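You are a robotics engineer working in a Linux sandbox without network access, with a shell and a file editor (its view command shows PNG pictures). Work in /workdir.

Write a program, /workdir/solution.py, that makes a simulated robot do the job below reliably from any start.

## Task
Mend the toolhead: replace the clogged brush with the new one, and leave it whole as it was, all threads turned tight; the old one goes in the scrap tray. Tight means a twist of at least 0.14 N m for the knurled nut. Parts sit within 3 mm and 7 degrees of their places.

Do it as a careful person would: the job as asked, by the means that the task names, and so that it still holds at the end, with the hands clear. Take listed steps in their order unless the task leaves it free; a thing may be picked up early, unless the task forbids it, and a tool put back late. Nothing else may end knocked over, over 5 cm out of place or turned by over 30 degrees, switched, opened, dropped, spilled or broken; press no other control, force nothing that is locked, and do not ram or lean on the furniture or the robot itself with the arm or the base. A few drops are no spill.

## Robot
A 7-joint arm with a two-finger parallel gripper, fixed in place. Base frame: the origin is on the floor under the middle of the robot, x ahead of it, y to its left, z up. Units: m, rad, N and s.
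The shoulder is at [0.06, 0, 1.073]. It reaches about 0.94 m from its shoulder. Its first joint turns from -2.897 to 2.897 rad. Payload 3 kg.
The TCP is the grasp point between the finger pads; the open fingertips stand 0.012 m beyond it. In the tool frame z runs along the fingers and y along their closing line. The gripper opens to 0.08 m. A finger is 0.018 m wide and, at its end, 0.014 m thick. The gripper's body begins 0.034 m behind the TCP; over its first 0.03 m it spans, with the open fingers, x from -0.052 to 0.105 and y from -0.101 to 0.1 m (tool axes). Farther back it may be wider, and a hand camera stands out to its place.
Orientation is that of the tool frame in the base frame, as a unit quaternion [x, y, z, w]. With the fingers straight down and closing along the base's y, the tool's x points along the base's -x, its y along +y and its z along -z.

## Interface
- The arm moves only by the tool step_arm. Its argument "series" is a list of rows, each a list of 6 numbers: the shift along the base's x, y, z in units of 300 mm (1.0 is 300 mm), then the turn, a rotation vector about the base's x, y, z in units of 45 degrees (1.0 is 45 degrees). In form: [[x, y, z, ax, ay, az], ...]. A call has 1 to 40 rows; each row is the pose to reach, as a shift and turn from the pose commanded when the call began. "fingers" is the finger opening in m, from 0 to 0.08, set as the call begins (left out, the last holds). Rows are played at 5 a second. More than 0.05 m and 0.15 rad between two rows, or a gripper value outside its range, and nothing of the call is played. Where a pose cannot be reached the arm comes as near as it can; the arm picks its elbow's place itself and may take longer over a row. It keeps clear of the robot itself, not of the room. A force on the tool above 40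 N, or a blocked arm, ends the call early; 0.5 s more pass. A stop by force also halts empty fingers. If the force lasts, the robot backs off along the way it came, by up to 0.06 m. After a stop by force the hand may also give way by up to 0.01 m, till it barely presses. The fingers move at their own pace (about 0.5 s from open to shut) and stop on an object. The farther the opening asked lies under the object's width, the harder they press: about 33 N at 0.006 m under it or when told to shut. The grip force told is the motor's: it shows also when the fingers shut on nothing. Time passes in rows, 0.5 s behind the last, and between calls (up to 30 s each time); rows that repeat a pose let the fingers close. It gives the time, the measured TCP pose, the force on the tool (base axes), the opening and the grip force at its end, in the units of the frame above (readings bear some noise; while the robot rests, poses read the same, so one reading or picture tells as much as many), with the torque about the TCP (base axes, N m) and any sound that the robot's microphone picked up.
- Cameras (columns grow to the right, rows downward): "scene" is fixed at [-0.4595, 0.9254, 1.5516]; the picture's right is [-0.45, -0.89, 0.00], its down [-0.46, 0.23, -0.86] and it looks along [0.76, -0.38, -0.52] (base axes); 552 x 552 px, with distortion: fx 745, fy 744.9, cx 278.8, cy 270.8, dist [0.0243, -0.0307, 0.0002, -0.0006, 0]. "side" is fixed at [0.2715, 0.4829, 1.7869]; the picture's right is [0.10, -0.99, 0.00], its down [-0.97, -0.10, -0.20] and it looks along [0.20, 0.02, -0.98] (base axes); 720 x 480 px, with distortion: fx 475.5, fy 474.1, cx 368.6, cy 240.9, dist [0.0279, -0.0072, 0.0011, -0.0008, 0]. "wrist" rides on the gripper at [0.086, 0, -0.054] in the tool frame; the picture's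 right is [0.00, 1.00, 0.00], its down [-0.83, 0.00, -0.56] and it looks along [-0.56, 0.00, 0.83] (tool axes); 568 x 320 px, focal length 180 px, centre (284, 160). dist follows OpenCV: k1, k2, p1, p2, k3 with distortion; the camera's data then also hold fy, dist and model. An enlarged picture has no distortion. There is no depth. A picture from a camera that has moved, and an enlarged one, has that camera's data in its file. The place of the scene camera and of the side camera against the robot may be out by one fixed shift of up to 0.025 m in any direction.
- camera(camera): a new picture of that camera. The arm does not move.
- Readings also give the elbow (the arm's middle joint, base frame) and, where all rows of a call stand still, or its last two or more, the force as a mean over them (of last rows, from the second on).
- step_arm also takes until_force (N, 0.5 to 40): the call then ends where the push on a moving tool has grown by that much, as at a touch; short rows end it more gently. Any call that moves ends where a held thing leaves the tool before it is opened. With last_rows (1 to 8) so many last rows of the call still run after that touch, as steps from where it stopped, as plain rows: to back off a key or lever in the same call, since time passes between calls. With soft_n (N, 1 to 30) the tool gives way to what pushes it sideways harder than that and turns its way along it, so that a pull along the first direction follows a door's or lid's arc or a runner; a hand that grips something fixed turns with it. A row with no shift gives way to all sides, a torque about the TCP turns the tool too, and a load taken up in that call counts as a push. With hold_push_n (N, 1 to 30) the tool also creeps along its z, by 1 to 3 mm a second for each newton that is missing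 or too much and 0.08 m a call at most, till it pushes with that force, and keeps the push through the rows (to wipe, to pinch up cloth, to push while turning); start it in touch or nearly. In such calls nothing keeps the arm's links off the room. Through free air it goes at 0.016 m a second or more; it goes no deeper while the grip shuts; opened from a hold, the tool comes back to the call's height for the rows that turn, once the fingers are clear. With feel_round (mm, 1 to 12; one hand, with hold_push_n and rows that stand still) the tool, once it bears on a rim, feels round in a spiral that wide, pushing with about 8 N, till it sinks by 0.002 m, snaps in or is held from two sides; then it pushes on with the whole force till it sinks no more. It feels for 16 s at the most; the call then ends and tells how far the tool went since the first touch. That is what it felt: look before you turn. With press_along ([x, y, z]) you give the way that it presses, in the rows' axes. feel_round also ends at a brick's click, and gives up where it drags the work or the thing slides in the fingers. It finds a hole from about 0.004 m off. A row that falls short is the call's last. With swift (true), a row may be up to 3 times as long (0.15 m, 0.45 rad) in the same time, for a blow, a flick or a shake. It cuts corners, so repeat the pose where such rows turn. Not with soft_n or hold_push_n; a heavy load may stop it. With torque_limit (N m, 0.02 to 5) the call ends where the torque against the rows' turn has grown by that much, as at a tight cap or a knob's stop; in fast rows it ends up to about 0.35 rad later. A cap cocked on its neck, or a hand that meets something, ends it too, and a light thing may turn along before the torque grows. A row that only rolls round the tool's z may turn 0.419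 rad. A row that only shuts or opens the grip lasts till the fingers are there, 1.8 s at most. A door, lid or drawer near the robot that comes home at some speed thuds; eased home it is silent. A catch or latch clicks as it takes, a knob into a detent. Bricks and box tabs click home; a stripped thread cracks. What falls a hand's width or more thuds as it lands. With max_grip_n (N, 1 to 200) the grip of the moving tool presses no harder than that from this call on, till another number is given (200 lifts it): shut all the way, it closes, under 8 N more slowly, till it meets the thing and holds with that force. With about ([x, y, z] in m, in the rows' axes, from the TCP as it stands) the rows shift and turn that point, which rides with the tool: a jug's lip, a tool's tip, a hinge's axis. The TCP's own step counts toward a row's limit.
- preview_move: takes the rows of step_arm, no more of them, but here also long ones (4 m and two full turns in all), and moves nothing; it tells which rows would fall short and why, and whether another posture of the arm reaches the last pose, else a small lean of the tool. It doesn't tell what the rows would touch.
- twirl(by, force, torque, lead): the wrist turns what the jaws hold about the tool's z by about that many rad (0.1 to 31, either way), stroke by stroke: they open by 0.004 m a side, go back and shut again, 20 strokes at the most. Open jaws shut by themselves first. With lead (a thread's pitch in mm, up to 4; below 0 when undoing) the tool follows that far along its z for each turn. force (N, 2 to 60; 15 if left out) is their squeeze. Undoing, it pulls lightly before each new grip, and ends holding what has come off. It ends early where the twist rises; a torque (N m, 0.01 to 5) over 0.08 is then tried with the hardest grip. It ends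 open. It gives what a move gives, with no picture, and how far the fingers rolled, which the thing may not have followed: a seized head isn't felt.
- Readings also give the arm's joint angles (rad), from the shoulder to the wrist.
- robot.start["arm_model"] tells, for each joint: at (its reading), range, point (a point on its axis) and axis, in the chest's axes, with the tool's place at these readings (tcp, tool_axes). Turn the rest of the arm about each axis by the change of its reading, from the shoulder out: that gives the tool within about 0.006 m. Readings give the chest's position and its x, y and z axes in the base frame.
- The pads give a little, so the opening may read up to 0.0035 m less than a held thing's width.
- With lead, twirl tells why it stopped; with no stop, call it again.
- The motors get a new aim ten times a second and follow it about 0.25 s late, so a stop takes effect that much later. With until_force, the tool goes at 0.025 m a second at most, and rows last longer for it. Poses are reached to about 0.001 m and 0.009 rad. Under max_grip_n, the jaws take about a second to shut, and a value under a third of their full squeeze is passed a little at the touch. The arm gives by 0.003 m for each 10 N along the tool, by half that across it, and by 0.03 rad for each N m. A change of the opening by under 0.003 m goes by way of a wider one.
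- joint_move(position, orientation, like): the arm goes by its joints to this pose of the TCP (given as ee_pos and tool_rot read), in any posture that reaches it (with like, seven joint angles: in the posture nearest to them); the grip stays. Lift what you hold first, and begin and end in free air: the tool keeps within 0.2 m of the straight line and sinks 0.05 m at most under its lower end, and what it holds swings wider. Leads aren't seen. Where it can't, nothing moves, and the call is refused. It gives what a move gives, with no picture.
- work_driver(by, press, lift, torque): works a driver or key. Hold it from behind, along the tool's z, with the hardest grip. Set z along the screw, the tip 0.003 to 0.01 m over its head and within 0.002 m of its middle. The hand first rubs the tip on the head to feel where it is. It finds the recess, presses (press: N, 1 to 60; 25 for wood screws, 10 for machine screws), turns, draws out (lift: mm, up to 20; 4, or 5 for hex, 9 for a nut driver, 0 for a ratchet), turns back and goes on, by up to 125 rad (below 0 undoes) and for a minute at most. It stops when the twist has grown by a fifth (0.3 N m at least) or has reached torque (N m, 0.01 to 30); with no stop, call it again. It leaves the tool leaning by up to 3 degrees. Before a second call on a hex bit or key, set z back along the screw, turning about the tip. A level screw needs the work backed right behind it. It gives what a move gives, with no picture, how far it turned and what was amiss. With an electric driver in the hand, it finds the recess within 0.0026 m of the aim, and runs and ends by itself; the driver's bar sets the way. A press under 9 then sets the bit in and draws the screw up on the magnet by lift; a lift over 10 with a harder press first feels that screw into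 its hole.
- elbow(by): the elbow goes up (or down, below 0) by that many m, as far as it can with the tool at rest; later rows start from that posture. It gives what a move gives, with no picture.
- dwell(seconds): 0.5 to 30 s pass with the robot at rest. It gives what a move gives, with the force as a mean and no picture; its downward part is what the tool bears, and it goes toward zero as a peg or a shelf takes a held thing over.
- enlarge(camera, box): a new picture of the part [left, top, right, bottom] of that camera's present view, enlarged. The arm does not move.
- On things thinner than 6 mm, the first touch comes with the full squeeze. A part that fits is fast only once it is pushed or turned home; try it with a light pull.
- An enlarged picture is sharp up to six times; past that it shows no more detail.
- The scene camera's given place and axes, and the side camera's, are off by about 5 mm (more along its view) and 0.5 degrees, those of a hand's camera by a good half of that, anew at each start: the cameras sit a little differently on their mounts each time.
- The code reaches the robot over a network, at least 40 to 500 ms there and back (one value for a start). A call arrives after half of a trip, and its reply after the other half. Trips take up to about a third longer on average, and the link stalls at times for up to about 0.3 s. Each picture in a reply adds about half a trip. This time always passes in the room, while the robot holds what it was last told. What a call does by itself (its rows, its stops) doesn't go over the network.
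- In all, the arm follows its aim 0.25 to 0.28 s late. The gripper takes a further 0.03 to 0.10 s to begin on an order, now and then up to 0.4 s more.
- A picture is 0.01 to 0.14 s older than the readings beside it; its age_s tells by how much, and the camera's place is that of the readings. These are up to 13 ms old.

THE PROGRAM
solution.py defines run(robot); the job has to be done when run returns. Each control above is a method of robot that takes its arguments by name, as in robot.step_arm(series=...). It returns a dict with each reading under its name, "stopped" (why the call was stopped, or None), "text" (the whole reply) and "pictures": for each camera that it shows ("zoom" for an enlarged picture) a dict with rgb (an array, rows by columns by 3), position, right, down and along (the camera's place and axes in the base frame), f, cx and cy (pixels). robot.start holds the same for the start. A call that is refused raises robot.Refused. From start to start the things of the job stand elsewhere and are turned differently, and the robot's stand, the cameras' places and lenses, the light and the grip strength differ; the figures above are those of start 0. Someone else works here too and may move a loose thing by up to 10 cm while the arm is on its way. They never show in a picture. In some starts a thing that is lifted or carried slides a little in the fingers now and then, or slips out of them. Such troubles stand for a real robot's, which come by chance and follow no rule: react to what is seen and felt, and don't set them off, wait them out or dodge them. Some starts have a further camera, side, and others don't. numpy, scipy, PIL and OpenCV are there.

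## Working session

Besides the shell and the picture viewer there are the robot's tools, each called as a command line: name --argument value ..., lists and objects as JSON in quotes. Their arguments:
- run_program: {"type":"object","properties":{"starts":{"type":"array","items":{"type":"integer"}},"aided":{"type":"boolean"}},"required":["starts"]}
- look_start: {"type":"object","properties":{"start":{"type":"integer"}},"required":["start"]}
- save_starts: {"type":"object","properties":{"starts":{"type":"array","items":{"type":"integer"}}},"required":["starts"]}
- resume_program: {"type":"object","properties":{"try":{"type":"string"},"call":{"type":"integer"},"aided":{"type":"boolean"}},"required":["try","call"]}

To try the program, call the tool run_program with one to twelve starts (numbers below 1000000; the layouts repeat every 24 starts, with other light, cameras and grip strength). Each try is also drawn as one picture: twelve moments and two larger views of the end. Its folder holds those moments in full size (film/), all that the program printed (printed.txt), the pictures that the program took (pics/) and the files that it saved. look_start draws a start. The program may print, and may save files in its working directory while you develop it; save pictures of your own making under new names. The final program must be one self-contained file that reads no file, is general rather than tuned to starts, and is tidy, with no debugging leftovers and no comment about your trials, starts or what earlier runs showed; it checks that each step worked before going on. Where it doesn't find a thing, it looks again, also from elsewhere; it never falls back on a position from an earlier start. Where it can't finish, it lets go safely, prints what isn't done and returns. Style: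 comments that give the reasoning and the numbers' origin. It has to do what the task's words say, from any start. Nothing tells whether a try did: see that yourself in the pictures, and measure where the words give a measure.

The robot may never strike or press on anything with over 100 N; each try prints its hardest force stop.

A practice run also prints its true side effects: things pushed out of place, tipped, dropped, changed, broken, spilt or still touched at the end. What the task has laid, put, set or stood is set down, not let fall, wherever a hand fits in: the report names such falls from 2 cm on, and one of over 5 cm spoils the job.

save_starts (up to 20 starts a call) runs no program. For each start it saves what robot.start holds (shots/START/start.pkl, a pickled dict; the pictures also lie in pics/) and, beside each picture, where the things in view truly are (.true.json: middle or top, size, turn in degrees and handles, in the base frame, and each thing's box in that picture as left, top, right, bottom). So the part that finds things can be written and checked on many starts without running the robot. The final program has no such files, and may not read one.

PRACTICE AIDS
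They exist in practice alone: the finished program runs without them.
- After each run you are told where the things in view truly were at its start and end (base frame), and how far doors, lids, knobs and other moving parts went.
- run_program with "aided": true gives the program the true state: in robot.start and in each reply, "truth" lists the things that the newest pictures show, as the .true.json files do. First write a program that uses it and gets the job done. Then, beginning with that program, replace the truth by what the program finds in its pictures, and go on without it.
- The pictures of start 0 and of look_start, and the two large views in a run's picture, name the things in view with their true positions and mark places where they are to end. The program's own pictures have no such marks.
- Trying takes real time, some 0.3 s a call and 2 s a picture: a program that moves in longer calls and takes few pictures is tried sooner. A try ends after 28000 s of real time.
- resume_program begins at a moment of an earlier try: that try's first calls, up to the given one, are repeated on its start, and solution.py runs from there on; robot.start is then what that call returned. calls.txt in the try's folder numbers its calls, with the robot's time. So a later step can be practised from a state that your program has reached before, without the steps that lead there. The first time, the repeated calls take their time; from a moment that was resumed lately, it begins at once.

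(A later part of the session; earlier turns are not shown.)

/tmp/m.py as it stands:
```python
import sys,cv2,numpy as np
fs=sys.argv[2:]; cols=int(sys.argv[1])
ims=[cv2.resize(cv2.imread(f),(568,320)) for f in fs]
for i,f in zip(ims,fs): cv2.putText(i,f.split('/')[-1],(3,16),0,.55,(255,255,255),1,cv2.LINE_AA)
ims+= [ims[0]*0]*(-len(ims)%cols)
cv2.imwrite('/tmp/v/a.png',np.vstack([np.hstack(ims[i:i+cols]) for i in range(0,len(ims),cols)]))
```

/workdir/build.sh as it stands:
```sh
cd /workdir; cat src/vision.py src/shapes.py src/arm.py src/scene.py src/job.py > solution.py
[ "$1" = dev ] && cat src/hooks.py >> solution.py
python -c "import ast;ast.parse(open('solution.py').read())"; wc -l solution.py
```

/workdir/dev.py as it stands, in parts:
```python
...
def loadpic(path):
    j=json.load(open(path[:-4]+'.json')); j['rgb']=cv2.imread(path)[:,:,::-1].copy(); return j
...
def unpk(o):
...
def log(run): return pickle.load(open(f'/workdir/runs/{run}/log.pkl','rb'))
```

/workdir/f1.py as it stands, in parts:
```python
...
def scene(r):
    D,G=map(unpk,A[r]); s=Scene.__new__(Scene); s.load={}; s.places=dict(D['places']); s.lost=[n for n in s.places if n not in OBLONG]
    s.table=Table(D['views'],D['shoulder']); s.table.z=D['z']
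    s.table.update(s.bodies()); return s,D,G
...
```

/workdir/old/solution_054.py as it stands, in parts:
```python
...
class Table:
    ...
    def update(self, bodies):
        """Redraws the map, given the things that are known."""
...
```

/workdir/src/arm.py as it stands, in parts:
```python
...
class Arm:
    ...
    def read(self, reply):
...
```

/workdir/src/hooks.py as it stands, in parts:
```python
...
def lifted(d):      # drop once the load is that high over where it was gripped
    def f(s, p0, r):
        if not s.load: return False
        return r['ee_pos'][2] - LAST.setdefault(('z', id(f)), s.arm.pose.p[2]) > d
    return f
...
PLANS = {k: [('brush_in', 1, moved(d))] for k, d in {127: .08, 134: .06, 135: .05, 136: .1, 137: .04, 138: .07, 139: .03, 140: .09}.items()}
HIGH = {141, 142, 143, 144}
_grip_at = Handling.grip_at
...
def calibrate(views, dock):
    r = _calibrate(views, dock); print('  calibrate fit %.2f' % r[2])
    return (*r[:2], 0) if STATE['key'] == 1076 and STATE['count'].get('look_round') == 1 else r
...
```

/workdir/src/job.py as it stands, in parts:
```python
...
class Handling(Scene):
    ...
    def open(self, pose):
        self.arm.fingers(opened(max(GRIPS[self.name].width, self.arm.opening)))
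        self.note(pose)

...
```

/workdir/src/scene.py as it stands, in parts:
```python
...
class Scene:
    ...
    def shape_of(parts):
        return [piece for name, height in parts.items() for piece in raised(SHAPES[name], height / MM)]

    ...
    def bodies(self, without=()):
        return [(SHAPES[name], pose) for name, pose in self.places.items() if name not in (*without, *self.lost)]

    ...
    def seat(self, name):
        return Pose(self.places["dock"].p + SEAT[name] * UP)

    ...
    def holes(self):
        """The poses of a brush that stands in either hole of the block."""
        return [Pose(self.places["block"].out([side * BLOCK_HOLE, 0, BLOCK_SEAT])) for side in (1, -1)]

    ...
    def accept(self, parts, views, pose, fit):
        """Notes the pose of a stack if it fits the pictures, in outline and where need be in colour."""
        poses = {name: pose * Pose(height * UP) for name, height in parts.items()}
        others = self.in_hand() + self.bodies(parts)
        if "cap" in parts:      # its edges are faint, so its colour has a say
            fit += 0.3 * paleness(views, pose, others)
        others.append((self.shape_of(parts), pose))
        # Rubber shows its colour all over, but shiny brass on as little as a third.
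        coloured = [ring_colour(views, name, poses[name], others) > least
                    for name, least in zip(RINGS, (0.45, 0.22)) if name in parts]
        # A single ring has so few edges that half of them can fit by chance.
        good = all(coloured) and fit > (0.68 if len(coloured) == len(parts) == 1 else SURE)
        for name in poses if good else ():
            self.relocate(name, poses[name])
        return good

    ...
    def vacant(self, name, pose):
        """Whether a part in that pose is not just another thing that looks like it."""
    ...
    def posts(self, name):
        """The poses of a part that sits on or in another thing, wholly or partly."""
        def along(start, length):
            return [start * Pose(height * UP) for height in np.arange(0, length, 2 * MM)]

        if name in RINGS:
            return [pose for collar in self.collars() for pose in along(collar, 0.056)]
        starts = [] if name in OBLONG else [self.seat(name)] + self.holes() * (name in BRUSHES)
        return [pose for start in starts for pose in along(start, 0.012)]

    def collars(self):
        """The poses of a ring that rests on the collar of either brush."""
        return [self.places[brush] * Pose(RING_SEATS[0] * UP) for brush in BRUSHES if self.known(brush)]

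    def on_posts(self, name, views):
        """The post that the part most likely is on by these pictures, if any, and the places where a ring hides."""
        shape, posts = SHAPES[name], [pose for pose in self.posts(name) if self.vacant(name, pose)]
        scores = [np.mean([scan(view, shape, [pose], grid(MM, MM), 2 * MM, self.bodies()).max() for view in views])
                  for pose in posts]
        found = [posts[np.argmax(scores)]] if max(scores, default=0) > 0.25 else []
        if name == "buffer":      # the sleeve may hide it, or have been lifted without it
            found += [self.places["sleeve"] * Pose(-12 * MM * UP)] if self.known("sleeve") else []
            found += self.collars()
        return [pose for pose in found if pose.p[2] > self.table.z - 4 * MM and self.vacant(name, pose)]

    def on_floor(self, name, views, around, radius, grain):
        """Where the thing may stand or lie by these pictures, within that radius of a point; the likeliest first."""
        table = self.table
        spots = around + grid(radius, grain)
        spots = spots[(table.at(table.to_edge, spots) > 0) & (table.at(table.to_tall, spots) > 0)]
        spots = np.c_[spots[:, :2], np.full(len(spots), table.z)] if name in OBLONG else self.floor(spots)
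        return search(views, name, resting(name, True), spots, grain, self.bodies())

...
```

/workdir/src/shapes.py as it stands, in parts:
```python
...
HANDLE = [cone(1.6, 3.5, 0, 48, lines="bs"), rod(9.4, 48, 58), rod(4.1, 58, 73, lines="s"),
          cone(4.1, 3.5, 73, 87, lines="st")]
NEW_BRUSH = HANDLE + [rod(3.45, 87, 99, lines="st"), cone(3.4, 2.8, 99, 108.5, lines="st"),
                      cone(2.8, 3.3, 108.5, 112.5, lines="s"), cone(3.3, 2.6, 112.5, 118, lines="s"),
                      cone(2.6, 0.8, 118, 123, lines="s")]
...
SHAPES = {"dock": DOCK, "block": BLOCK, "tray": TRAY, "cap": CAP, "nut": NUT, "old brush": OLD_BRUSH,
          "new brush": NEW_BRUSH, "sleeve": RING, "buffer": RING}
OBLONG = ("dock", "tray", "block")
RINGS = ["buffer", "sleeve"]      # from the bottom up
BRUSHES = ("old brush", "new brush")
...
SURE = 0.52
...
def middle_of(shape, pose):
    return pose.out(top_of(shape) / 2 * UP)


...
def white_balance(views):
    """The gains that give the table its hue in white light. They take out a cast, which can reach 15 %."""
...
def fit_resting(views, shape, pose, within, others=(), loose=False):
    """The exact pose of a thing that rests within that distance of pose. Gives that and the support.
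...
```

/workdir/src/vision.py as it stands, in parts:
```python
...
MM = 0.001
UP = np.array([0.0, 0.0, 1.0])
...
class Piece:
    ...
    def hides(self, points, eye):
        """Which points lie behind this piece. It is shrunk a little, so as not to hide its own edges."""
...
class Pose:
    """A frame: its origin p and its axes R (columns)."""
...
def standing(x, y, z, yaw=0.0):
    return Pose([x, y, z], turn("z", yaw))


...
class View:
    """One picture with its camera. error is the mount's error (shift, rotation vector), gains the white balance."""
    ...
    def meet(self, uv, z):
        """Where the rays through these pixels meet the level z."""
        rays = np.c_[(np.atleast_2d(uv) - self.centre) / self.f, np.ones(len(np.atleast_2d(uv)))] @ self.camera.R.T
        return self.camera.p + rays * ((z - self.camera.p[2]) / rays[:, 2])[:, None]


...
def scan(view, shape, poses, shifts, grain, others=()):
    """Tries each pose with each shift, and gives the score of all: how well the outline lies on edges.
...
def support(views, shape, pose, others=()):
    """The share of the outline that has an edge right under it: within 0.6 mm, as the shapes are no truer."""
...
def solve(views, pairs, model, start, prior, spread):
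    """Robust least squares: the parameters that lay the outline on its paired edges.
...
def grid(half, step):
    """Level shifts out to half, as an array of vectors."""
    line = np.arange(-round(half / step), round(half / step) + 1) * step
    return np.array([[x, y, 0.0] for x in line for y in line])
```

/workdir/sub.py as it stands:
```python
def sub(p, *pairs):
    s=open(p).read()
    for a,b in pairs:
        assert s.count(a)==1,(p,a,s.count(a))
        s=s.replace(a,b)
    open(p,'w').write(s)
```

View /tmp/v/a.png

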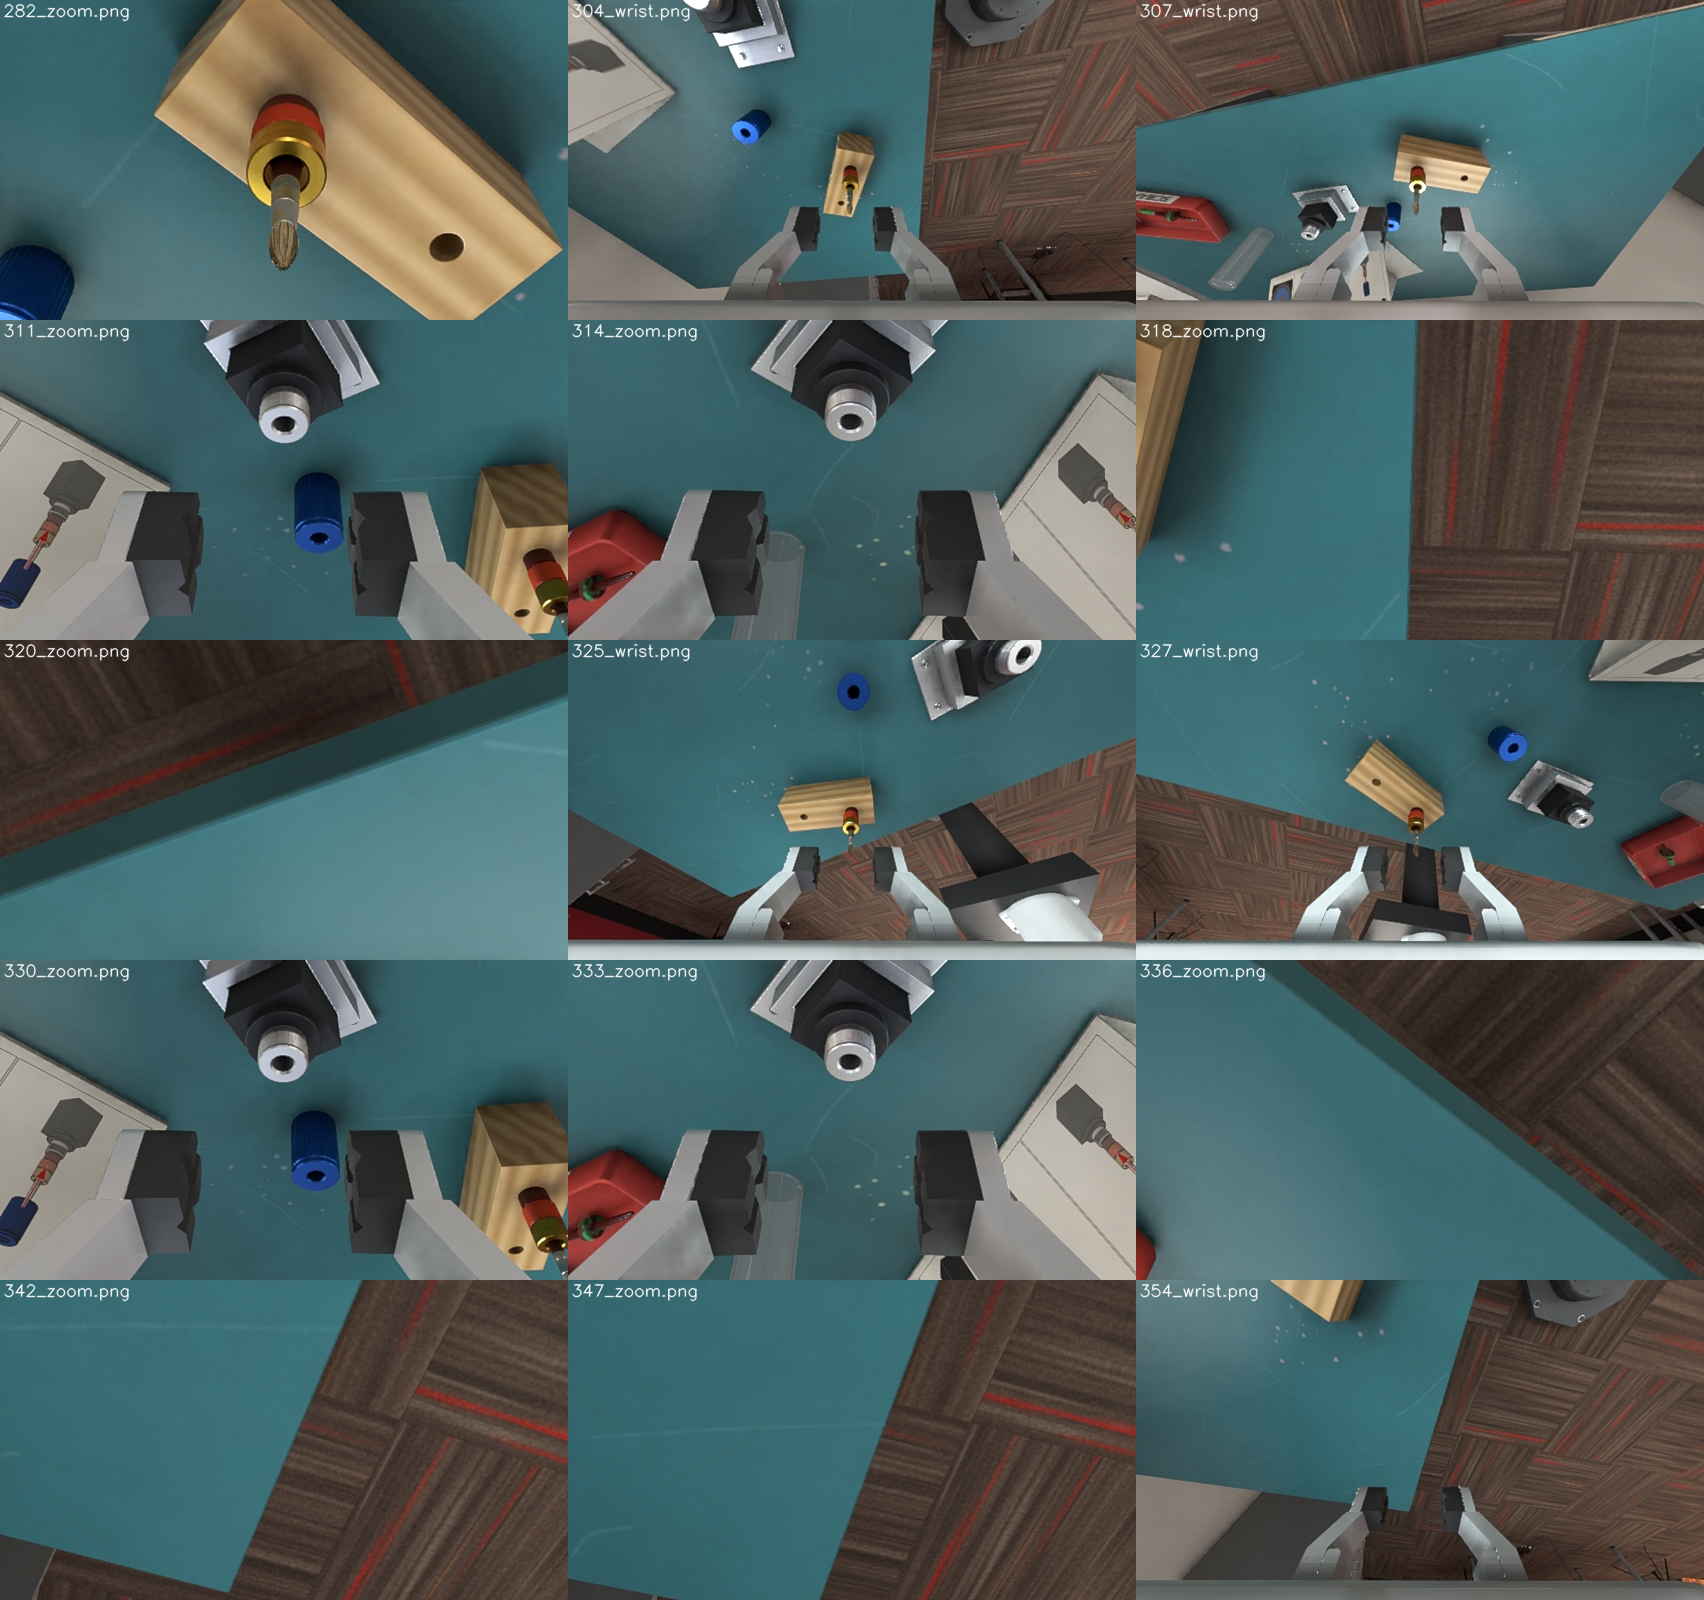

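```bash
cd /workdir && cat > /tmp/c2.py <<'E'
import sys; sys.path.insert(0,'/workdir')
from dev import *
exec(open('/workdir/src/arm.py').read()); exec(open('/workdir/src/scene.py').read())
d='/workdir/runs/054_start255/pics/'
import os
names=sorted([f[:-4] for f in os.listdir(d) if f.endswith('png')],key=lambda f:int(f.split('_')[0]))
print(names[:14])
wide=[View(loadpic(d+n+'.png'),.08,np.zeros(6),1) for n in names[3:6]]; gains=white_balance(wide); print(gains)
V=lambda n,o,e=np.zeros(6): View(loadpic(d+n+'.png'),o,e,gains)
dock,err,fit=max((calibrate([V(n,.08) for n in names[6:12]],standing(.72,.05,.74,y)) for y in (0,np.pi/2)),key=lambda r:r[2]); print(dock.p,err,fit)
s=Scene.__new__(Scene); s.load={}; s.lost=['new brush','buffer','sleeve']
s.places={'dock':dock,'block':standing(.653,.28,dock.p[2],np.radians(-113)),'tray':standing(.688,-.278,dock.p[2],np.radians(-112)),'nut':standing(.763,.174,dock.p[2]),'cap':standing(.792,-.15,dock.p[2]),'new brush':standing(.64,.248,.78),'buffer':standing(.64,.248,.84),'sleeve':standing(.64,.248,.85)}
vs=[V('%d_wrist'%n,.031,err) for n in (304,307,325,327)]
stack=s.shape_of({'new brush':0,'buffer':.058,'sleeve':.07})
for p in s.posts('new brush')[::2]:
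    print(p.p,np.round([scan(v,NEW_BRUSH,[p],grid(MM,MM),2*MM,s.bodies()).max() for v in vs],2),np.round([scan(v,stack,[p],grid(MM,MM),2*MM,s.bodies()).max() for v in vs],2))
pickle.dump((dock.p,dock.R,err,gains),open('/tmp/c255.pkl','wb'))
E
python /tmp/c2.py; cd runs/054_start255/pics; python /tmp/m.py 3 389_wrist.png 396_zoom.png 399_zoom.png 402_zoom.png 404_zoom.png 414_zoom.png
```

```text
['000_scene', '000_wrist', '000_side', '003_wrist', '006_wrist', '008_wrist', '011_zoom', '013_zoom', '016_zoom', '018_zoom', '021_zoom', '023_zoom', '024_wrist', '027_wrist']
[1.022  1.     0.9855]
[0.7207 0.0508 0.7397] [ 0.0035  0.0045 -0.0018  0.0039 -0.0033  0.0033] 0.9388360088982315
[0.7207 0.0508 0.7697] [0.78 0.08 0.2  0.14] [0.3  0.08 0.13 0.09]
[0.7207 0.0508 0.7737] [0.55 0.07 0.07 0.13] [0.22 0.05 0.09 0.08]
[0.7207 0.0508 0.7777] [0.37 0.06 0.09 0.09] [0.18 0.05 0.08 0.04]
[0.6393 0.2478 0.7437] [0.25 0.3  0.11 0.2 ] [0.35 0.42 0.26 0.34]
[0.6393 0.2478 0.7477] [0.29 0.34 0.07 0.21] [0.41 0.42 0.2  0.25]
[0.6393 0.2478 0.7517] [0.29 0.29 0.07 0.22] [0.33 0.28 0.12 0.19]
[0.6667 0.3122 0.7437] [ 0.05 -0.06 -0.13 -0.08] [ 0.02 -0.   -0.03 -0.04]
[0.6667 0.3122 0.7477] [ 0.06 -0.06 -0.11 -0.09] [ 0.01 -0.01 -0.02 -0.05]
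[0.6667 0.3122 0.7517] [ 0.03 -0.04 -0.16 -0.09] [ 0.    0.01 -0.02 -0.04]
```

View /tmp/v/a.png

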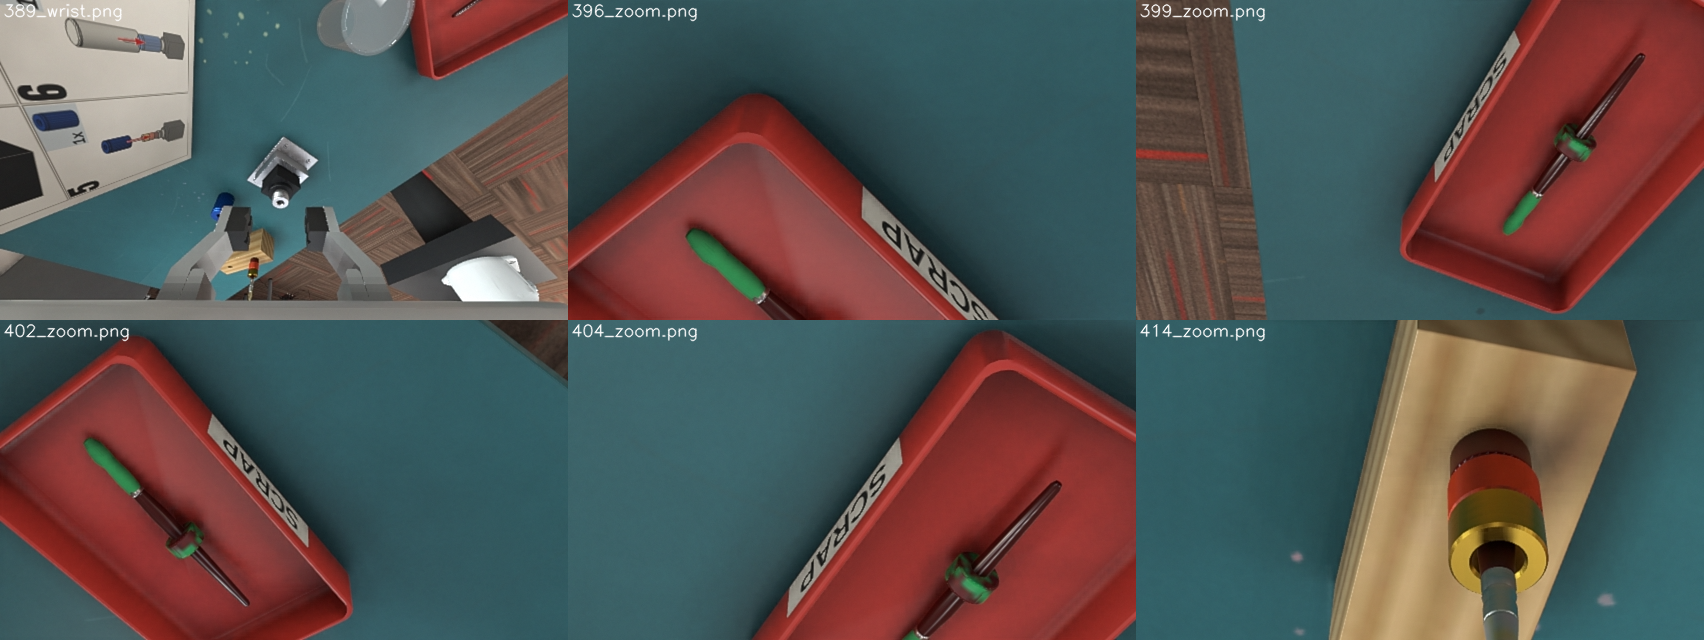

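```bash
cd /workdir && cat > /tmp/e3.py <<'E'
from sub import sub
sub('src/scene.py',('''        """The poses of a part that sits on or in another thing, wholly or partly."""
        def along(start, length):
            return [start * Pose(height * UP) for height in np.arange(0, length, 2 * MM)]

        if name in RINGS:
            return [pose for collar in self.collars() for pose in along(collar, 0.056)]
        starts = [] if name in OBLONG else [self.seat(name)] + self.holes() * (name in BRUSHES)
        return [pose for start in starts for pose in along(start, 0.012)]
''','''        """For each place where a part can sit on or in another thing, wholly or partly, a list of its poses."""
        def along(start, length):
            poses = [start * Pose(height * UP) for height in np.arange(0, length, 2 * MM)]
            return [pose for pose in poses if self.vacant(name, pose)]

        if name in RINGS:
            return [along(collar, 0.056) for collar in self.collars()]
        starts = [] if name in OBLONG else [self.seat(name)] + self.holes() * (name in BRUSHES)
        return [along(start, 0.012) for start in starts]
'''),('''        """The post that the part most likely is on by these pictures, if any, and the places where a ring hides."""
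        shape, posts = SHAPES[name], [pose for pose in self.posts(name) if self.vacant(name, pose)]
        scores = [np.mean([scan(view, shape, [pose], grid(MM, MM), 2 * MM, self.bodies()).max() for view in views])
                  for pose in posts]
        found = [posts[np.argmax(scores)]] if max(scores, default=0) > 0.25 else []
''','''        """The posts that the part may be on by these pictures, the nearest first, and the places where it hides."""
        shape, others = SHAPES[name], self.bodies()

        def score(pose):
            return np.mean([scan(view, shape, [pose], grid(MM, MM), 2 * MM, others).max() for view in views])

        def aside(pose):
            return np.hypot(*(pose.p - self.places[name].p)[:2])

        # What slips right over a post mostly falls back onto it, so that one gets a close look in any case.
        best = sorted((max(post, key=score) for post in self.posts(name) if post), key=aside)
        found = [pose for pose in best if aside(pose) < 0.012 or score(pose) > 0.25]
'''))
E
PYTHONPATH=. python /tmp/e3.py && cat >> /tmp/c2.py <<'E'
print([p.p for p in s.on_posts('new brush',vs[:2])])
for pair in ((396,399),(402,404)):
  close=[V('%d_zoom'%n,.031,err) for n in pair]
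  class T: 
    z=dock.p[2]; to_edge=to_tall=None
    def at(s,l,p): return np.ones(len(p))
  s.table=T()
  # the point both cameras aim at
  A=np.zeros((3,3)); b=np.zeros(3)
  for v in close:
    r=v.meet([284,160],.7)[0]-v.camera.p; r/=np.linalg.norm(r); M=np.eye(3)-np.outer(r,r); A+=M; b+=M@v.camera.p
  c=np.linalg.solve(A,b); print(c)
  for g in s.on_floor('new brush',close,c,25*MM,2*MM)[:2]:
    for parts in ({'new brush':0},{'new brush':0,'buffer':.058,'sleeve':.07}):
        p,f=fit_resting(close,s.shape_of(parts),g,8*MM,s.bodies(parts),loose=True); print(pair,len(parts),middle_of(NEW_BRUSH,p),f)
E
python /tmp/c2.py | tail -8; grep -h 'locate \(new\|old\) brush' runs/0[2-5]*/log.txt | cut -c1-130 | sort -k7,7n | awk '{$1="";print}' | head -70
```

```text
['000_scene', '000_wrist', '000_side', '003_wrist', '006_wrist', '008_wrist', '011_zoom', '013_zoom', '016_zoom', '018_zoom', '021_zoom', '023_zoom', '024_wrist', '027_wrist']
[1.022  1.     0.9855]
[0.7207 0.0508 0.7397] [ 0.0035  0.0045 -0.0018  0.0039 -0.0033  0.0033] 0.9388360088982315
 locate new brush NO sup 0.22 d=[ 277.2 -115. -20.5] err [338.5 -12.9 5.3] tilt 86/92
 locate new brush NO sup 0.25 [0.74 0. ] d=[ 243.3 -312.1 -169.2] err [ 238.4 -156.2 -2. ] tilt 95/91
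 locate new brush NO sup 0.25 [0.85 0. ] d=[141.5 26.5 15.8] err [248. -31.3 6. ] tilt 106/91
 locate new brush NO sup 0.26 [0.53 0. ] d=[ 436.1 -210.4 -151.3] err [ 354.8 -144.3 -13.2] tilt 104/63
 locate new brush NO sup 0.27 [0.55 0. ] d=[122.5 -88.5 -5.7] err [ 147.1 -231. -6.8] tilt 97/91
 locate new brush NO sup 0.27 [0.76 0. ] d=[ 235.8 -305.1 -169.9] err [ 230.2 -149.9 -2.4] tilt 95/91
 locate new brush NO sup 0.27 [0.69 0. ] d=[ 31.7 -14.1 13.1] err [ 130.1 -119.4 3.5] tilt 106/91
 locate new brush NO sup 0.28 d=[ 221.3 -100.1 -14.6] err [282.8 3.4 8.3] tilt 89/92
 locate new brush NO sup 0.28 [0.75 0. ] d=[ 453.6 -299. 14.5] err [ 574.2 -214.8 747.5] tilt 106/91
 locate new brush NO sup 0.29 [0.12 0. ] d=[ 251.8 -244.9 -160.4] err [ 274.5 -236.8 -18.8] tilt 101/63
 locate new brush NO sup 0.29 [0.79 0. ] d=[262. -55.5 15.8] err [270.6 -47. 5.8] tilt 106/91
 locate new brush NO sup 0.29 [0.73 0. ] d=[ 422.8 -278.8 13.2] err [ 544.3 -194.1 744.4] tilt 107/91
 locate new brush NO sup 0.30 d=[ 31.5 -16.8 14.7] err [ 132.1 -115.4 5.3] tilt 105/91
 locate new brush NO sup 0.30 [0.26 0. ] d=[ 227.1 -302.1 -168.2] err [ 215.1 -154.6 -0.5] tilt 95/91
 locate new brush NO sup 0.31 [0.69 0. ] d=[ 200.2 -139.8 4.4] err [ 211.2 -124.6 4.3] tilt 97/91
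 locate new brush NO sup 0.32 d=[ 433.8 -210.6 -149.3] err [ 352.6 -144.2 -11.2] tilt 104/63
 locate new brush NO sup 0.32 d=[119.6 -90.8 3.9] err [ 140.9 -232.3 4. ] tilt 96/91
 locate new brush NO sup 0.33 d=[ 420.3 -280.9 16.6] err [ 544.4 -190.8 751.3] tilt 104/91
 locate new brush NO sup 0.35 d=[ 455.5 -298.8 11.9] err [ 577. -210.7 750.9] tilt 100/91
 locate new brush NO sup 0.36 [0.32 0. ] d=[ 2.9 -125. -179.6] err [-15. 5.8 9.6] tilt 75/91
 locate new brush NO sup 0.36 [0.09 0. ] d=[ -29.6 -170.2 -21. ] err [ 28.6 -197. 1.3] tilt 76/91
 locate new brush NO sup 0.36 [0.3 0. ] d=[ 82.8 -61.1 -12.9] err [ 183.5 -124.7 13.2] tilt 72/91
 locate new brush NO sup 0.37 [0.31 0. ] d=[ 99.1 -208.8 -176.5] err [ 180.8 -136.1 14.1] tilt 73/91
 locate new brush NO sup 0.37 d=[ 76.9 -53.6 -18.7] err [ 180.3 -115.4 5.1] tilt 74/91
 locate new brush NO sup 0.37 d=[140.9 21.8 19.7] err [251.8 -29.9 12. ] tilt 104/91
 locate new brush NO sup 0.38 [0.31 0. ] d=[ 83.5 -61.5 -12.5] err [ 184.6 -125. 13.1] tilt 72/91
 locate new brush NO sup 0.38 d=[254.9 -42.6 8.8] err [263.6 -32.9 0.7] tilt 104/91
 locate new brush NO sup 0.38 d=[ 77.1 -58.5 -20.6] err [ 183. -117.6 2. ] tilt 75/91
 locate new brush NO sup 0.39 [0.55 0. ] d=[ 368.8 -374.8 15.6] err [ 494.7 -282.7 750.1] tilt 104/91
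 locate new brush NO sup 0.39 d=[-165.3 16.3 16.5] err [-28.2 118.2 750.1] tilt 105/91
 locate new brush ok sup 0.40 d=[153.5 165.6 -22.8] err [217.9 276.1 0.3] tilt 88/92
 locate new brush NO sup 0.40 d=[-216.8 56.2 19. ] err [ 1.3 72.4 754.1] tilt 104/91
 locate new brush NO sup 0.41 d=[ 251.5 -248.6 -146.2] err [ 275.5 -234. -8.9] tilt 105/63
 locate new brush NO sup 0.41 d=[ 240. -307.2 -165.8] err [ 230. -157.2 0.9] tilt 96/91
 locate new brush NO sup 0.41 [0.01 0. ] d=[-230.9 86.9 0.2] err [-13.5 100.1 743. ] tilt 96/91
 locate new brush NO sup 0.41 d=[-228.5 67.1 21.2] err [-10.4 83.5 756.3] tilt 104/91
 locate new brush NO sup 0.41 [0.01 0. ] d=[-165.3 11.9 12.3] err [-28.5 113.5 745.5] tilt 105/91
 locate new brush NO sup 0.42 d=[ 93. -202.9 -180.8] err [ 177.3 -128. 7.9] tilt 75/91
 locate new brush NO sup 0.42 [0.01 0. ] d=[-220.2 62.6 19.7] err [ -7.4 73.1 754. ] tilt 104/91
 locate new brush NO sup 0.43 [0. 0.] d=[-200. 49.9 9.5] err [-64.8 150.7 743.8] tilt 104/91
 locate new brush NO sup 0.44 d=[ 203.5 -139. -1. ] err [ 211.1 -128.5 -1.8] tilt 97/91
 locate new brush ok sup 0.45 d=[ 261.7 -134.2 2.2] err [216.8 -90.8 -59. ] tilt 90/0
 locate new brush NO sup 0.45 d=[ 369. -375.1 16. ] err [ 495.1 -283.2 749.5] tilt 105/91
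 locate new brush NO sup 0.45 [0.03 0. ] d=[-212.4 59.5 11.6] err [ -0.3 70.1 744. ] tilt 106/91
 locate new brush NO sup 0.46 d=[-223.7 81. -1.7] err [ -6.8 93.8 740.9] tilt 96/91
 locate new brush ok sup 0.48 d=[313.3 -87.8 6.5] err [257.7 -61.2 -55.8] tilt 91/0
 locate new brush NO sup 0.48 d=[ 1.6 -118.8 -187.6] err [-18.1 4.4 1.7] tilt 75/91
 locate new brush NO sup 0.48 d=[ 236.2 -304.4 -167.5] err [ 226.1 -154.6 -1.6] tilt 97/91
 locate new brush NO sup 0.49 d=[ 222.7 -289.4 -168.6] err [ 210. -143. -0.3] tilt 94/91
 locate new brush NO sup 0.50 d=[-198.8 43. 16.1] err [-64.6 142.9 750.2] tilt 104/91
 locate new brush NO sup 0.52 d=[ -26.6 -175.8 -20.8] err [ 33.5 -203.2 1.5] tilt 75/91
 locate new brush ok sup 0.53 d=[114.6 60.8 4.4] err [238.2 38. 1.6] tilt 98/89
 locate new brush ok sup 0.54 d=[ -36.3 -180.7 13.2] err [ 31.5 -211.2 3.5] tilt 106/91
 locate new brush ok sup 0.55 d=[ 198.7 -139. -150.8] err [ 192.4 -216.8 2.9] tilt 106/96
 locate new brush ok sup 0.55 [0.86 0.47] d=[ 6.4 -109. -170.4] err [ 1.4 0.6 -1.4] tilt 94/91
 locate new brush ok sup 0.59 d=[ -10.2 -23.5 -171.8] err [ 2. 1.7 -3.1] tilt 96/91
 locate new brush ok sup 0.59 d=[ -11.6 3.1 -183.4] err [ 4.1 1.8 -11.3] tilt 72/63
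 locate old brush ok sup 0.62 d=[ 2. -14.3 -192.3] err [ 8.1 -2.7 -13.2] tilt 72/60
 locate new brush ok sup 0.62 d=[ -3.2 -85.3 -172.6] err [-2. 0.1 -2.8] tilt 95/91
 locate new brush ok sup 0.62 d=[ 0.5 0.6 -5.8] err [ 0.6 -0.6 -1.8] tilt 93/91
 locate new brush ok sup 0.63 d=[ 0.8 2.4 -4.7] err [ 1.7 0.7 -1.8] tilt 94/91
 locate new brush ok sup 0.65 d=[ -13. 60.9 -169.8] err [-1. 1.3 -4.5] tilt 97/91
 locate new brush ok sup 0.65 [0.8 0.61] d=[-0.8 -0.7 0.3] err [-0.7 -0.6 -0.7] tilt 0/0
 locate new brush ok sup 0.67 d=[ -58.1 22.4 -168.7] err [-1.1 -1.8 -1. ] tilt 96/91
 locate new brush ok sup 0.68 d=[ -8. 1. -168.7] err [-2.2 1. 2.4] tilt 96/91
 locate new brush ok sup 0.69 [0.75 0.76] d=[ -1.3 -1.2 -77.4] err [-0.1 -0.5 0. ] tilt 1/0
 locate new brush ok sup 0.73 d=[ 36.5 -58.3 -172.6] err [ 0.5 0. -2.7] tilt 93/91
 locate new brush ok sup 0.74 [0.84 0.88] d=[ -1.8 0.8 -78.9] err [-1.1 -0.6 -0.9] tilt 2/0
 locate new brush ok sup 0.76 [0.98 0.52] d=[ -49.2 -46.1 -171.6] err [ 0.5 0.8 -0.1] tilt 93/91
 locate old brush ok sup 0.78 d=[-169.3 95.1 -206.2]Traceback (most recent call last):
  File "/tmp/c2.py", line 16, in <module>
    print(p.p,np.round([scan(v,NEW_BRUSH,[p],grid(MM,MM),2*MM,s.bodies()).max() for v in vs],2),np.round([scan(v,stack,[p],grid(MM,MM),2*MM,s.bodies()).max() for v in vs],2))
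          ^^^
AttributeError: 'list' object has no attribute 'p'
```

```bash
cd /workdir/runs/054_start250; grep -n 'elbow\|twirl\|dwell' calls.txt | tr '\n' ' ';  ls pics | grep png | sort -n | tr '\n' ' '; echo; grep 'camera\|enlarge' calls.txt | awk '{printf "%s ", $1}'
```

```text
38:38 95.2 s dwell 78:78 186.1 s dwell 92:92 226.4 s dwell 102:102 260.9 s dwell 115:115 299.8 s dwell 129:129 340.4 s dwell 310:310 663.5 s elbow 372:372 790.5 s twirl 374:374 821.9 s twirl 378:378 871.6 s twirl 438:438 976.2 s dwell 000_scene.png 000_side.png 000_wrist.png 004_wrist.png 006_wrist.png 009_wrist.png 012_zoom.png 014_zoom.png 017_zoom.png 020_zoom.png 022_zoom.png 025_zoom.png 026_wrist.png 030_wrist.png 031_zoom.png 061_wrist.png 062_zoom.png 069_zoom.png 077_zoom.png 082_wrist.png 083_zoom.png 168_wrist.png 169_zoom.png 177_zoom.png 183_zoom.png 185_wrist.png 186_zoom.png 208_wrist.png 209_zoom.png 210_zoom.png 217_zoom.png 236_zoom.png 239_wrist.png 240_zoom.png 261_zoom.png 266_wrist.png 267_zoom.png 268_zoom.png 285_zoom.png 288_wrist.png 289_zoom.png 310_wrist.png 311_zoom.png 317_zoom.png 332_zoom.png 335_wrist.png 336_zoom.png 358_wrist.png 361_wrist.png 362_zoom.png 384_wrist.png 385_zoom.png 407_zoom.png 410_wrist.png 411_zoom.png 432_zoom.png 434_zoom.png 437_wrist.png 438_zoom.png 461_wrist.png 462_zoom.png 465_zoom.png 494_zoom.png 497_wrist.png 498_zoom.png 499_zoom.png 
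3 5 7 9 11 13 15 17 19 20 23 24 47 48 53 60 64 65 135 136 143 149 151 152 172 173 174 180 198 201 202 222 226 227 228 244 247 248 268 269 274 289 292 293 313 316 317 338 339 360 363 364 383 385 388 389 411 412 415 443 446 447 448 
```

```bash
cd /workdir && grep -n "def posts" -A48 src/scene.py | head -60 && sed -i "s/^for p in s.posts('new brush')\[::2\]:/for p in []:/" /tmp/c2.py && python /tmp/c2.py | tail -9
```

```text
414:    def posts(self, name):
415-        """For each place where a part can sit on or in another thing, wholly or partly, a list of its poses."""
416-        def along(start, length):
417-            poses = [start * Pose(height * UP) for height in np.arange(0, length, 2 * MM)]
418-            return [pose for pose in poses if self.vacant(name, pose)]
419-
420-        if name in RINGS:
421-            return [along(collar, 0.056) for collar in self.collars()]
422-        starts = [] if name in OBLONG else [self.seat(name)] + self.holes() * (name in BRUSHES)
423-        return [along(start, 0.012) for start in starts]
424-
425-    def collars(self):
426-        """The poses of a ring that rests on the collar of either brush."""
427-        return [self.places[brush] * Pose(RING_SEATS[0] * UP) for brush in BRUSHES if self.known(brush)]
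428-
429-    def on_posts(self, name, views):
430-        """The posts that the part may be on by these pictures, the nearest first, and the places where it hides."""
431-        shape, others = SHAPES[name], self.bodies()
432-
433-        def score(pose):
434-            return np.mean([scan(view, shape, [pose], grid(MM, MM), 2 * MM, others).max() for view in views])
435-
436-        def aside(pose):
437-            return np.hypot(*(pose.p - self.places[name].p)[:2])
438-
439-        # What slips right over a post mostly falls back onto it, so that one gets a close look in any case.
440-        best = sorted((max(post, key=score) for post in self.posts(name) if post), key=aside)
441-        found = [pose for pose in best if aside(pose) < 0.012 or score(pose) > 0.25]
442-        if name == "buffer":      # the sleeve may hide it, or have been lifted without it
443-            found += [self.places["sleeve"] * Pose(-12 * MM * UP)] if self.known("sleeve") else []
444-            found += self.collars()
445-        return [pose for pose in found if pose.p[2] > self.table.z - 4 * MM and self.vacant(name, pose)]
446-
447-    def on_floor(self, name, views, around, radius, grain):
448-        """Where the thing may stand or lie by these pictures, within that radius of a point; the likeliest first."""
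449-        table = self.table
450-        spots = around + grid(radius, grain)
451-        spots = spots[(table.at(table.to_edge, spots) > 0) & (table.at(table.to_tall, spots) > 0)]
452-        spots = np.c_[spots[:, :2], np.full(len(spots), table.z)] if name in OBLONG else self.floor(spots)
453-        return search(views, name, resting(name, True), spots, grain, self.bodies())
454-
455-    def find(self, name):
456-        """Looks for a lost thing: from all sides round its last place, then to the left and to the right."""
457-        last, tried = self.places[name].p, []
458-        for aside in (0, 0.25, -0.25):
459-            point, views = last + aside * heading(self.arm.bearing(last) + np.pi / 2), []
460-            # A part that falls from the hand's height can roll about 0.4 m.
461-            for sides, radius in (((1.0, -0.6), 0.2), ((2.2, 3.1), 0.42)):
462-                for side in sides:
['000_scene', '000_wrist', '000_side', '003_wrist', '006_wrist', '008_wrist', '011_zoom', '013_zoom', '016_zoom', '018_zoom', '021_zoom', '023_zoom', '024_wrist', '027_wrist']
[1.022  1.     0.9855]
[0.7207 0.0508 0.7397] [ 0.0035  0.0045 -0.0018  0.0039 -0.0033  0.0033] 0.9388360088982315Traceback (most recent call last):
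  File "/tmp/c2.py", line 18, in <module>
    print([p.p for p in s.on_posts('new brush',vs[:2])])
                        ~~~~~~~~~~^^^^^^^^^^^^^^^^^^^^
  File "<string>", line 445, in on_posts
AttributeError: 'Scene' object has no attribute 'table'
```

```bash
cd /workdir/runs/054_start250/pics; python /tmp/m.py 3 335_wrist.png 336_zoom.png 358_wrist.png 361_wrist.png 362_zoom.png 384_wrist.png
```

```text
(no output)
```

View /tmp/v/a.png

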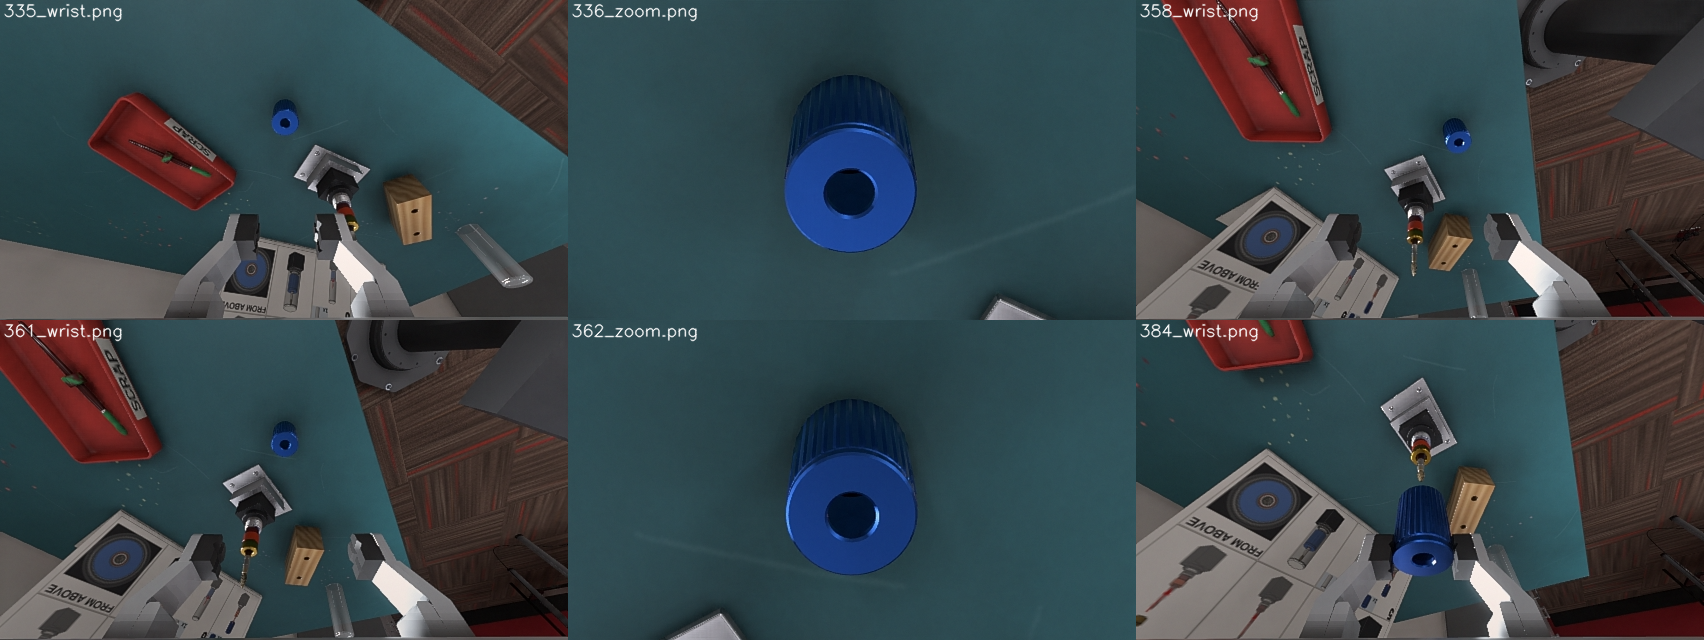

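```bash
cd /workdir && python - <<'E'
t=open('/tmp/c2.py').read()
t=t.replace("print([p.p for p in s.on_posts","class T0: z=dock.p[2]\ns.table=T0()\nprint([p.p for p in s.on_posts")
open('/tmp/c2.py','w').write(t)
E
python /tmp/c2.py | tail -9 | cut -c1-200
cat > /tmp/c3.py <<'E'
import sys,glob,time; sys.path.insert(0,'/workdir')
from dev import *
exec(open('/workdir/src/arm.py').read()); exec(open('/workdir/src/scene.py').read())
N={'cap':'storage cap','nut':'knurled nut','old brush':'clogged brush','new brush':'new brush','buffer':'rubber buffer','sleeve':'brass sleeve'}
# does the collar tell true brushes from straight edges?
rows=[]
for f in sorted(glob.glob('runs/0[3-5]*/log.txt')):
    if 'locate new brush' not in open(f).read() and 'locate old brush' not in open(f).read(): continue
    try: L=log(f.split('/')[1])
    except Exception: continue
    for kind,name,d,T in L:
        if kind=='measure' and name in BRUSHES and len(d[0])==2 and d[3]>.44 and len(d)>5:
            views,old,P,sup,others,parts=unpk(d); t=T.get(N[name],{}).get('centre')
            e=np.linalg.norm(middle_of(SHAPES[name],P)-t)*1e3 if t else -1
            shape=Scene.shape_of(parts)
            rows.append((e>25,f.split('/')[1],name,len(parts),round(sup,2),round(support(views,HANDLE[1:2],P,others+[(shape,P)]),2),round(e)))
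for r in sorted(rows,key=lambda r:(r[0],r[5])): print(*r)
E
timeout 300 python /tmp/c3.py
```

```text
[array([0.6393, 0.2478, 0.7477]), array([0.7207, 0.0508, 0.7697])]
[ 0.6163 -0.2996  0.738 ]
(396, 399) 1 [ 0.6217 -0.2906  0.7579] 0.47657063023108737
(396, 399) 3 [ 0.6287 -0.2918  0.7581] 0.34989193406553054
[ 0.6382 -0.2441  0.7381]
(402, 404) 1 [ 0.6414 -0.24    0.7579] 0.5193949978079444
(402, 404) 3 [ 0.639  -0.2327  0.754 ] 0.3494575234947523
(402, 404) 1 [ 0.6342 -0.2683  0.7495] 0.5581298153853309
(402, 404) 3 [ 0.629  -0.2585  0.7533] 0.40200983300198184
False 036_start117 new brush 3 0.69 0.4 1
False 038_start136 new brush 1 0.59 0.55 4
False 037_start128 new brush 3 0.74 0.63 2
False 037_start127 new brush 1 0.48 0.64 19
False 044_start235 old brush 1 0.79 0.65 -1
False 038_start135 new brush 3 0.55 0.73 2
False 036_start116 old brush 1 0.79 0.76 2
False 032_start106 old brush 1 0.83 0.77 2
False 044_start235 old brush 1 0.78 0.77 -1
False 032_start106 old brush 1 0.85 0.82 1
False 051_start232 new brush 3 0.82 0.92 -1
False 051_start232 new brush 3 0.78 0.99 -1
True 038_start135 new brush 1 0.54 0.23 214
True 037_start127 new brush 1 0.48 0.25 274
True 037_start127 new brush 1 0.49 0.29 254
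True 038_start135 new brush 1 0.52 0.3 206
True 038_start137 new brush 1 0.55 0.3 290
```

```bash
cd /workdir && cat > /tmp/e4.py <<'E'
from sub import sub
if 'Any straight edge' not in open('src/scene.py').read():
  sub('src/scene.py',('''        for name in poses if good else ():
''','''        # Any straight edge fits half of a bare brush, but under a third of its collar.
        if len(parts) == 1 and set(parts) < set(BRUSHES) and fit < 0.68:
            good = good and support(views, HANDLE[1:2], pose, others) > 0.4
        for name in poses if good else ():
'''))
  sub('src/hooks.py',('''HIGH = {141''','''PLANS.update({255: [('take new brush', 1, lifted(.015))], 249: [('take new brush', 1, lifted(.025))], 251: [('take buffer', 1, lifted(.015))], 259: [('take old brush', 1, lifted(.015))]})
HIGH = {141'''))
E
PYTHONPATH=. python /tmp/e4.py && sed -i "s/print(pair,len(parts),middle_of(NEW_BRUSH,p),f)/print(pair,len(parts),middle_of(NEW_BRUSH,p),round(f,2),round(support(close,HANDLE[1:2],p,s.bodies(parts)+[(NEW_BRUSH,p)]),2),s.accept(parts,close,p,f))/" /tmp/c2.py && python /tmp/c2.py | tail -8 | cut -c1-160; sed -n '/def accept/,/return good/p' src/scene.py; bash build.sh dev
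```

```text
[ 0.6163 -0.2996  0.738 ]
(396, 399) 1 [ 0.6217 -0.2906  0.7579] 0.48 0.3 False
(396, 399) 3 [ 0.6287 -0.2918  0.7581] 0.35 0.31 False
[ 0.6382 -0.2441  0.7381]
(402, 404) 1 [ 0.6414 -0.24    0.7579] 0.52 0.37 False
(402, 404) 3 [ 0.639  -0.2327  0.754 ] 0.35 0.32 False
(402, 404) 1 [ 0.6342 -0.2683  0.7495] 0.56 0.43 True
(402, 404) 3 [ 0.629  -0.2585  0.7533] 0.4 0.35 False
    def accept(self, parts, views, pose, fit):
        """Notes the pose of a stack if it fits the pictures, in outline and where need be in colour."""
        poses = {name: pose * Pose(height * UP) for name, height in parts.items()}
        others = self.in_hand() + self.bodies(parts)
        if "cap" in parts:      # its edges are faint, so its colour has a say
            fit += 0.3 * paleness(views, pose, others)
        others.append((self.shape_of(parts), pose))
        # Rubber shows its colour all over, but shiny brass on as little as a third.
        coloured = [ring_colour(views, name, poses[name], others) > least
                    for name, least in zip(RINGS, (0.45, 0.22)) if name in parts]
        # A single ring has so few edges that half of them can fit by chance.
        good = all(coloured) and fit > (0.68 if len(coloured) == len(parts) == 1 else SURE)
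        # Any straight edge fits half of a bare brush, but under a third of its collar.
        if len(parts) == 1 and set(parts) < set(BRUSHES) and fit < 0.68:
            good = good and support(views, HANDLE[1:2], pose, others) > 0.4
        for name in poses if good else ():
            self.relocate(name, poses[name])
        return good
2270 solution.py
```

```bash
cd /workdir && cat > /tmp/e5.py <<'E'
from sub import sub
sub('src/scene.py',('''        # Any straight edge fits half of a bare brush, but under a third of its collar.
''','''        # Any straight edge fits half of a bare brush, so where the fit is weak its collar has to fit as well.
'''),('''support(views, HANDLE[1:2], pose, others) > 0.4
''','''support(views, HANDLE[1:2], pose, others) > SURE
'''))
E
PYTHONPATH=. python /tmp/e5.py && python /tmp/c2.py | tail -4 | cut -c1-160; bash build.sh dev
```

```text
(402, 404) 1 [ 0.6414 -0.24    0.7579] 0.52 0.37 False
(402, 404) 3 [ 0.639  -0.2327  0.754 ] 0.35 0.32 False
(402, 404) 1 [ 0.6342 -0.2683  0.7495] 0.56 0.43 False
(402, 404) 3 [ 0.629  -0.2585  0.7533] 0.4 0.35 False
2270 solution.py
```

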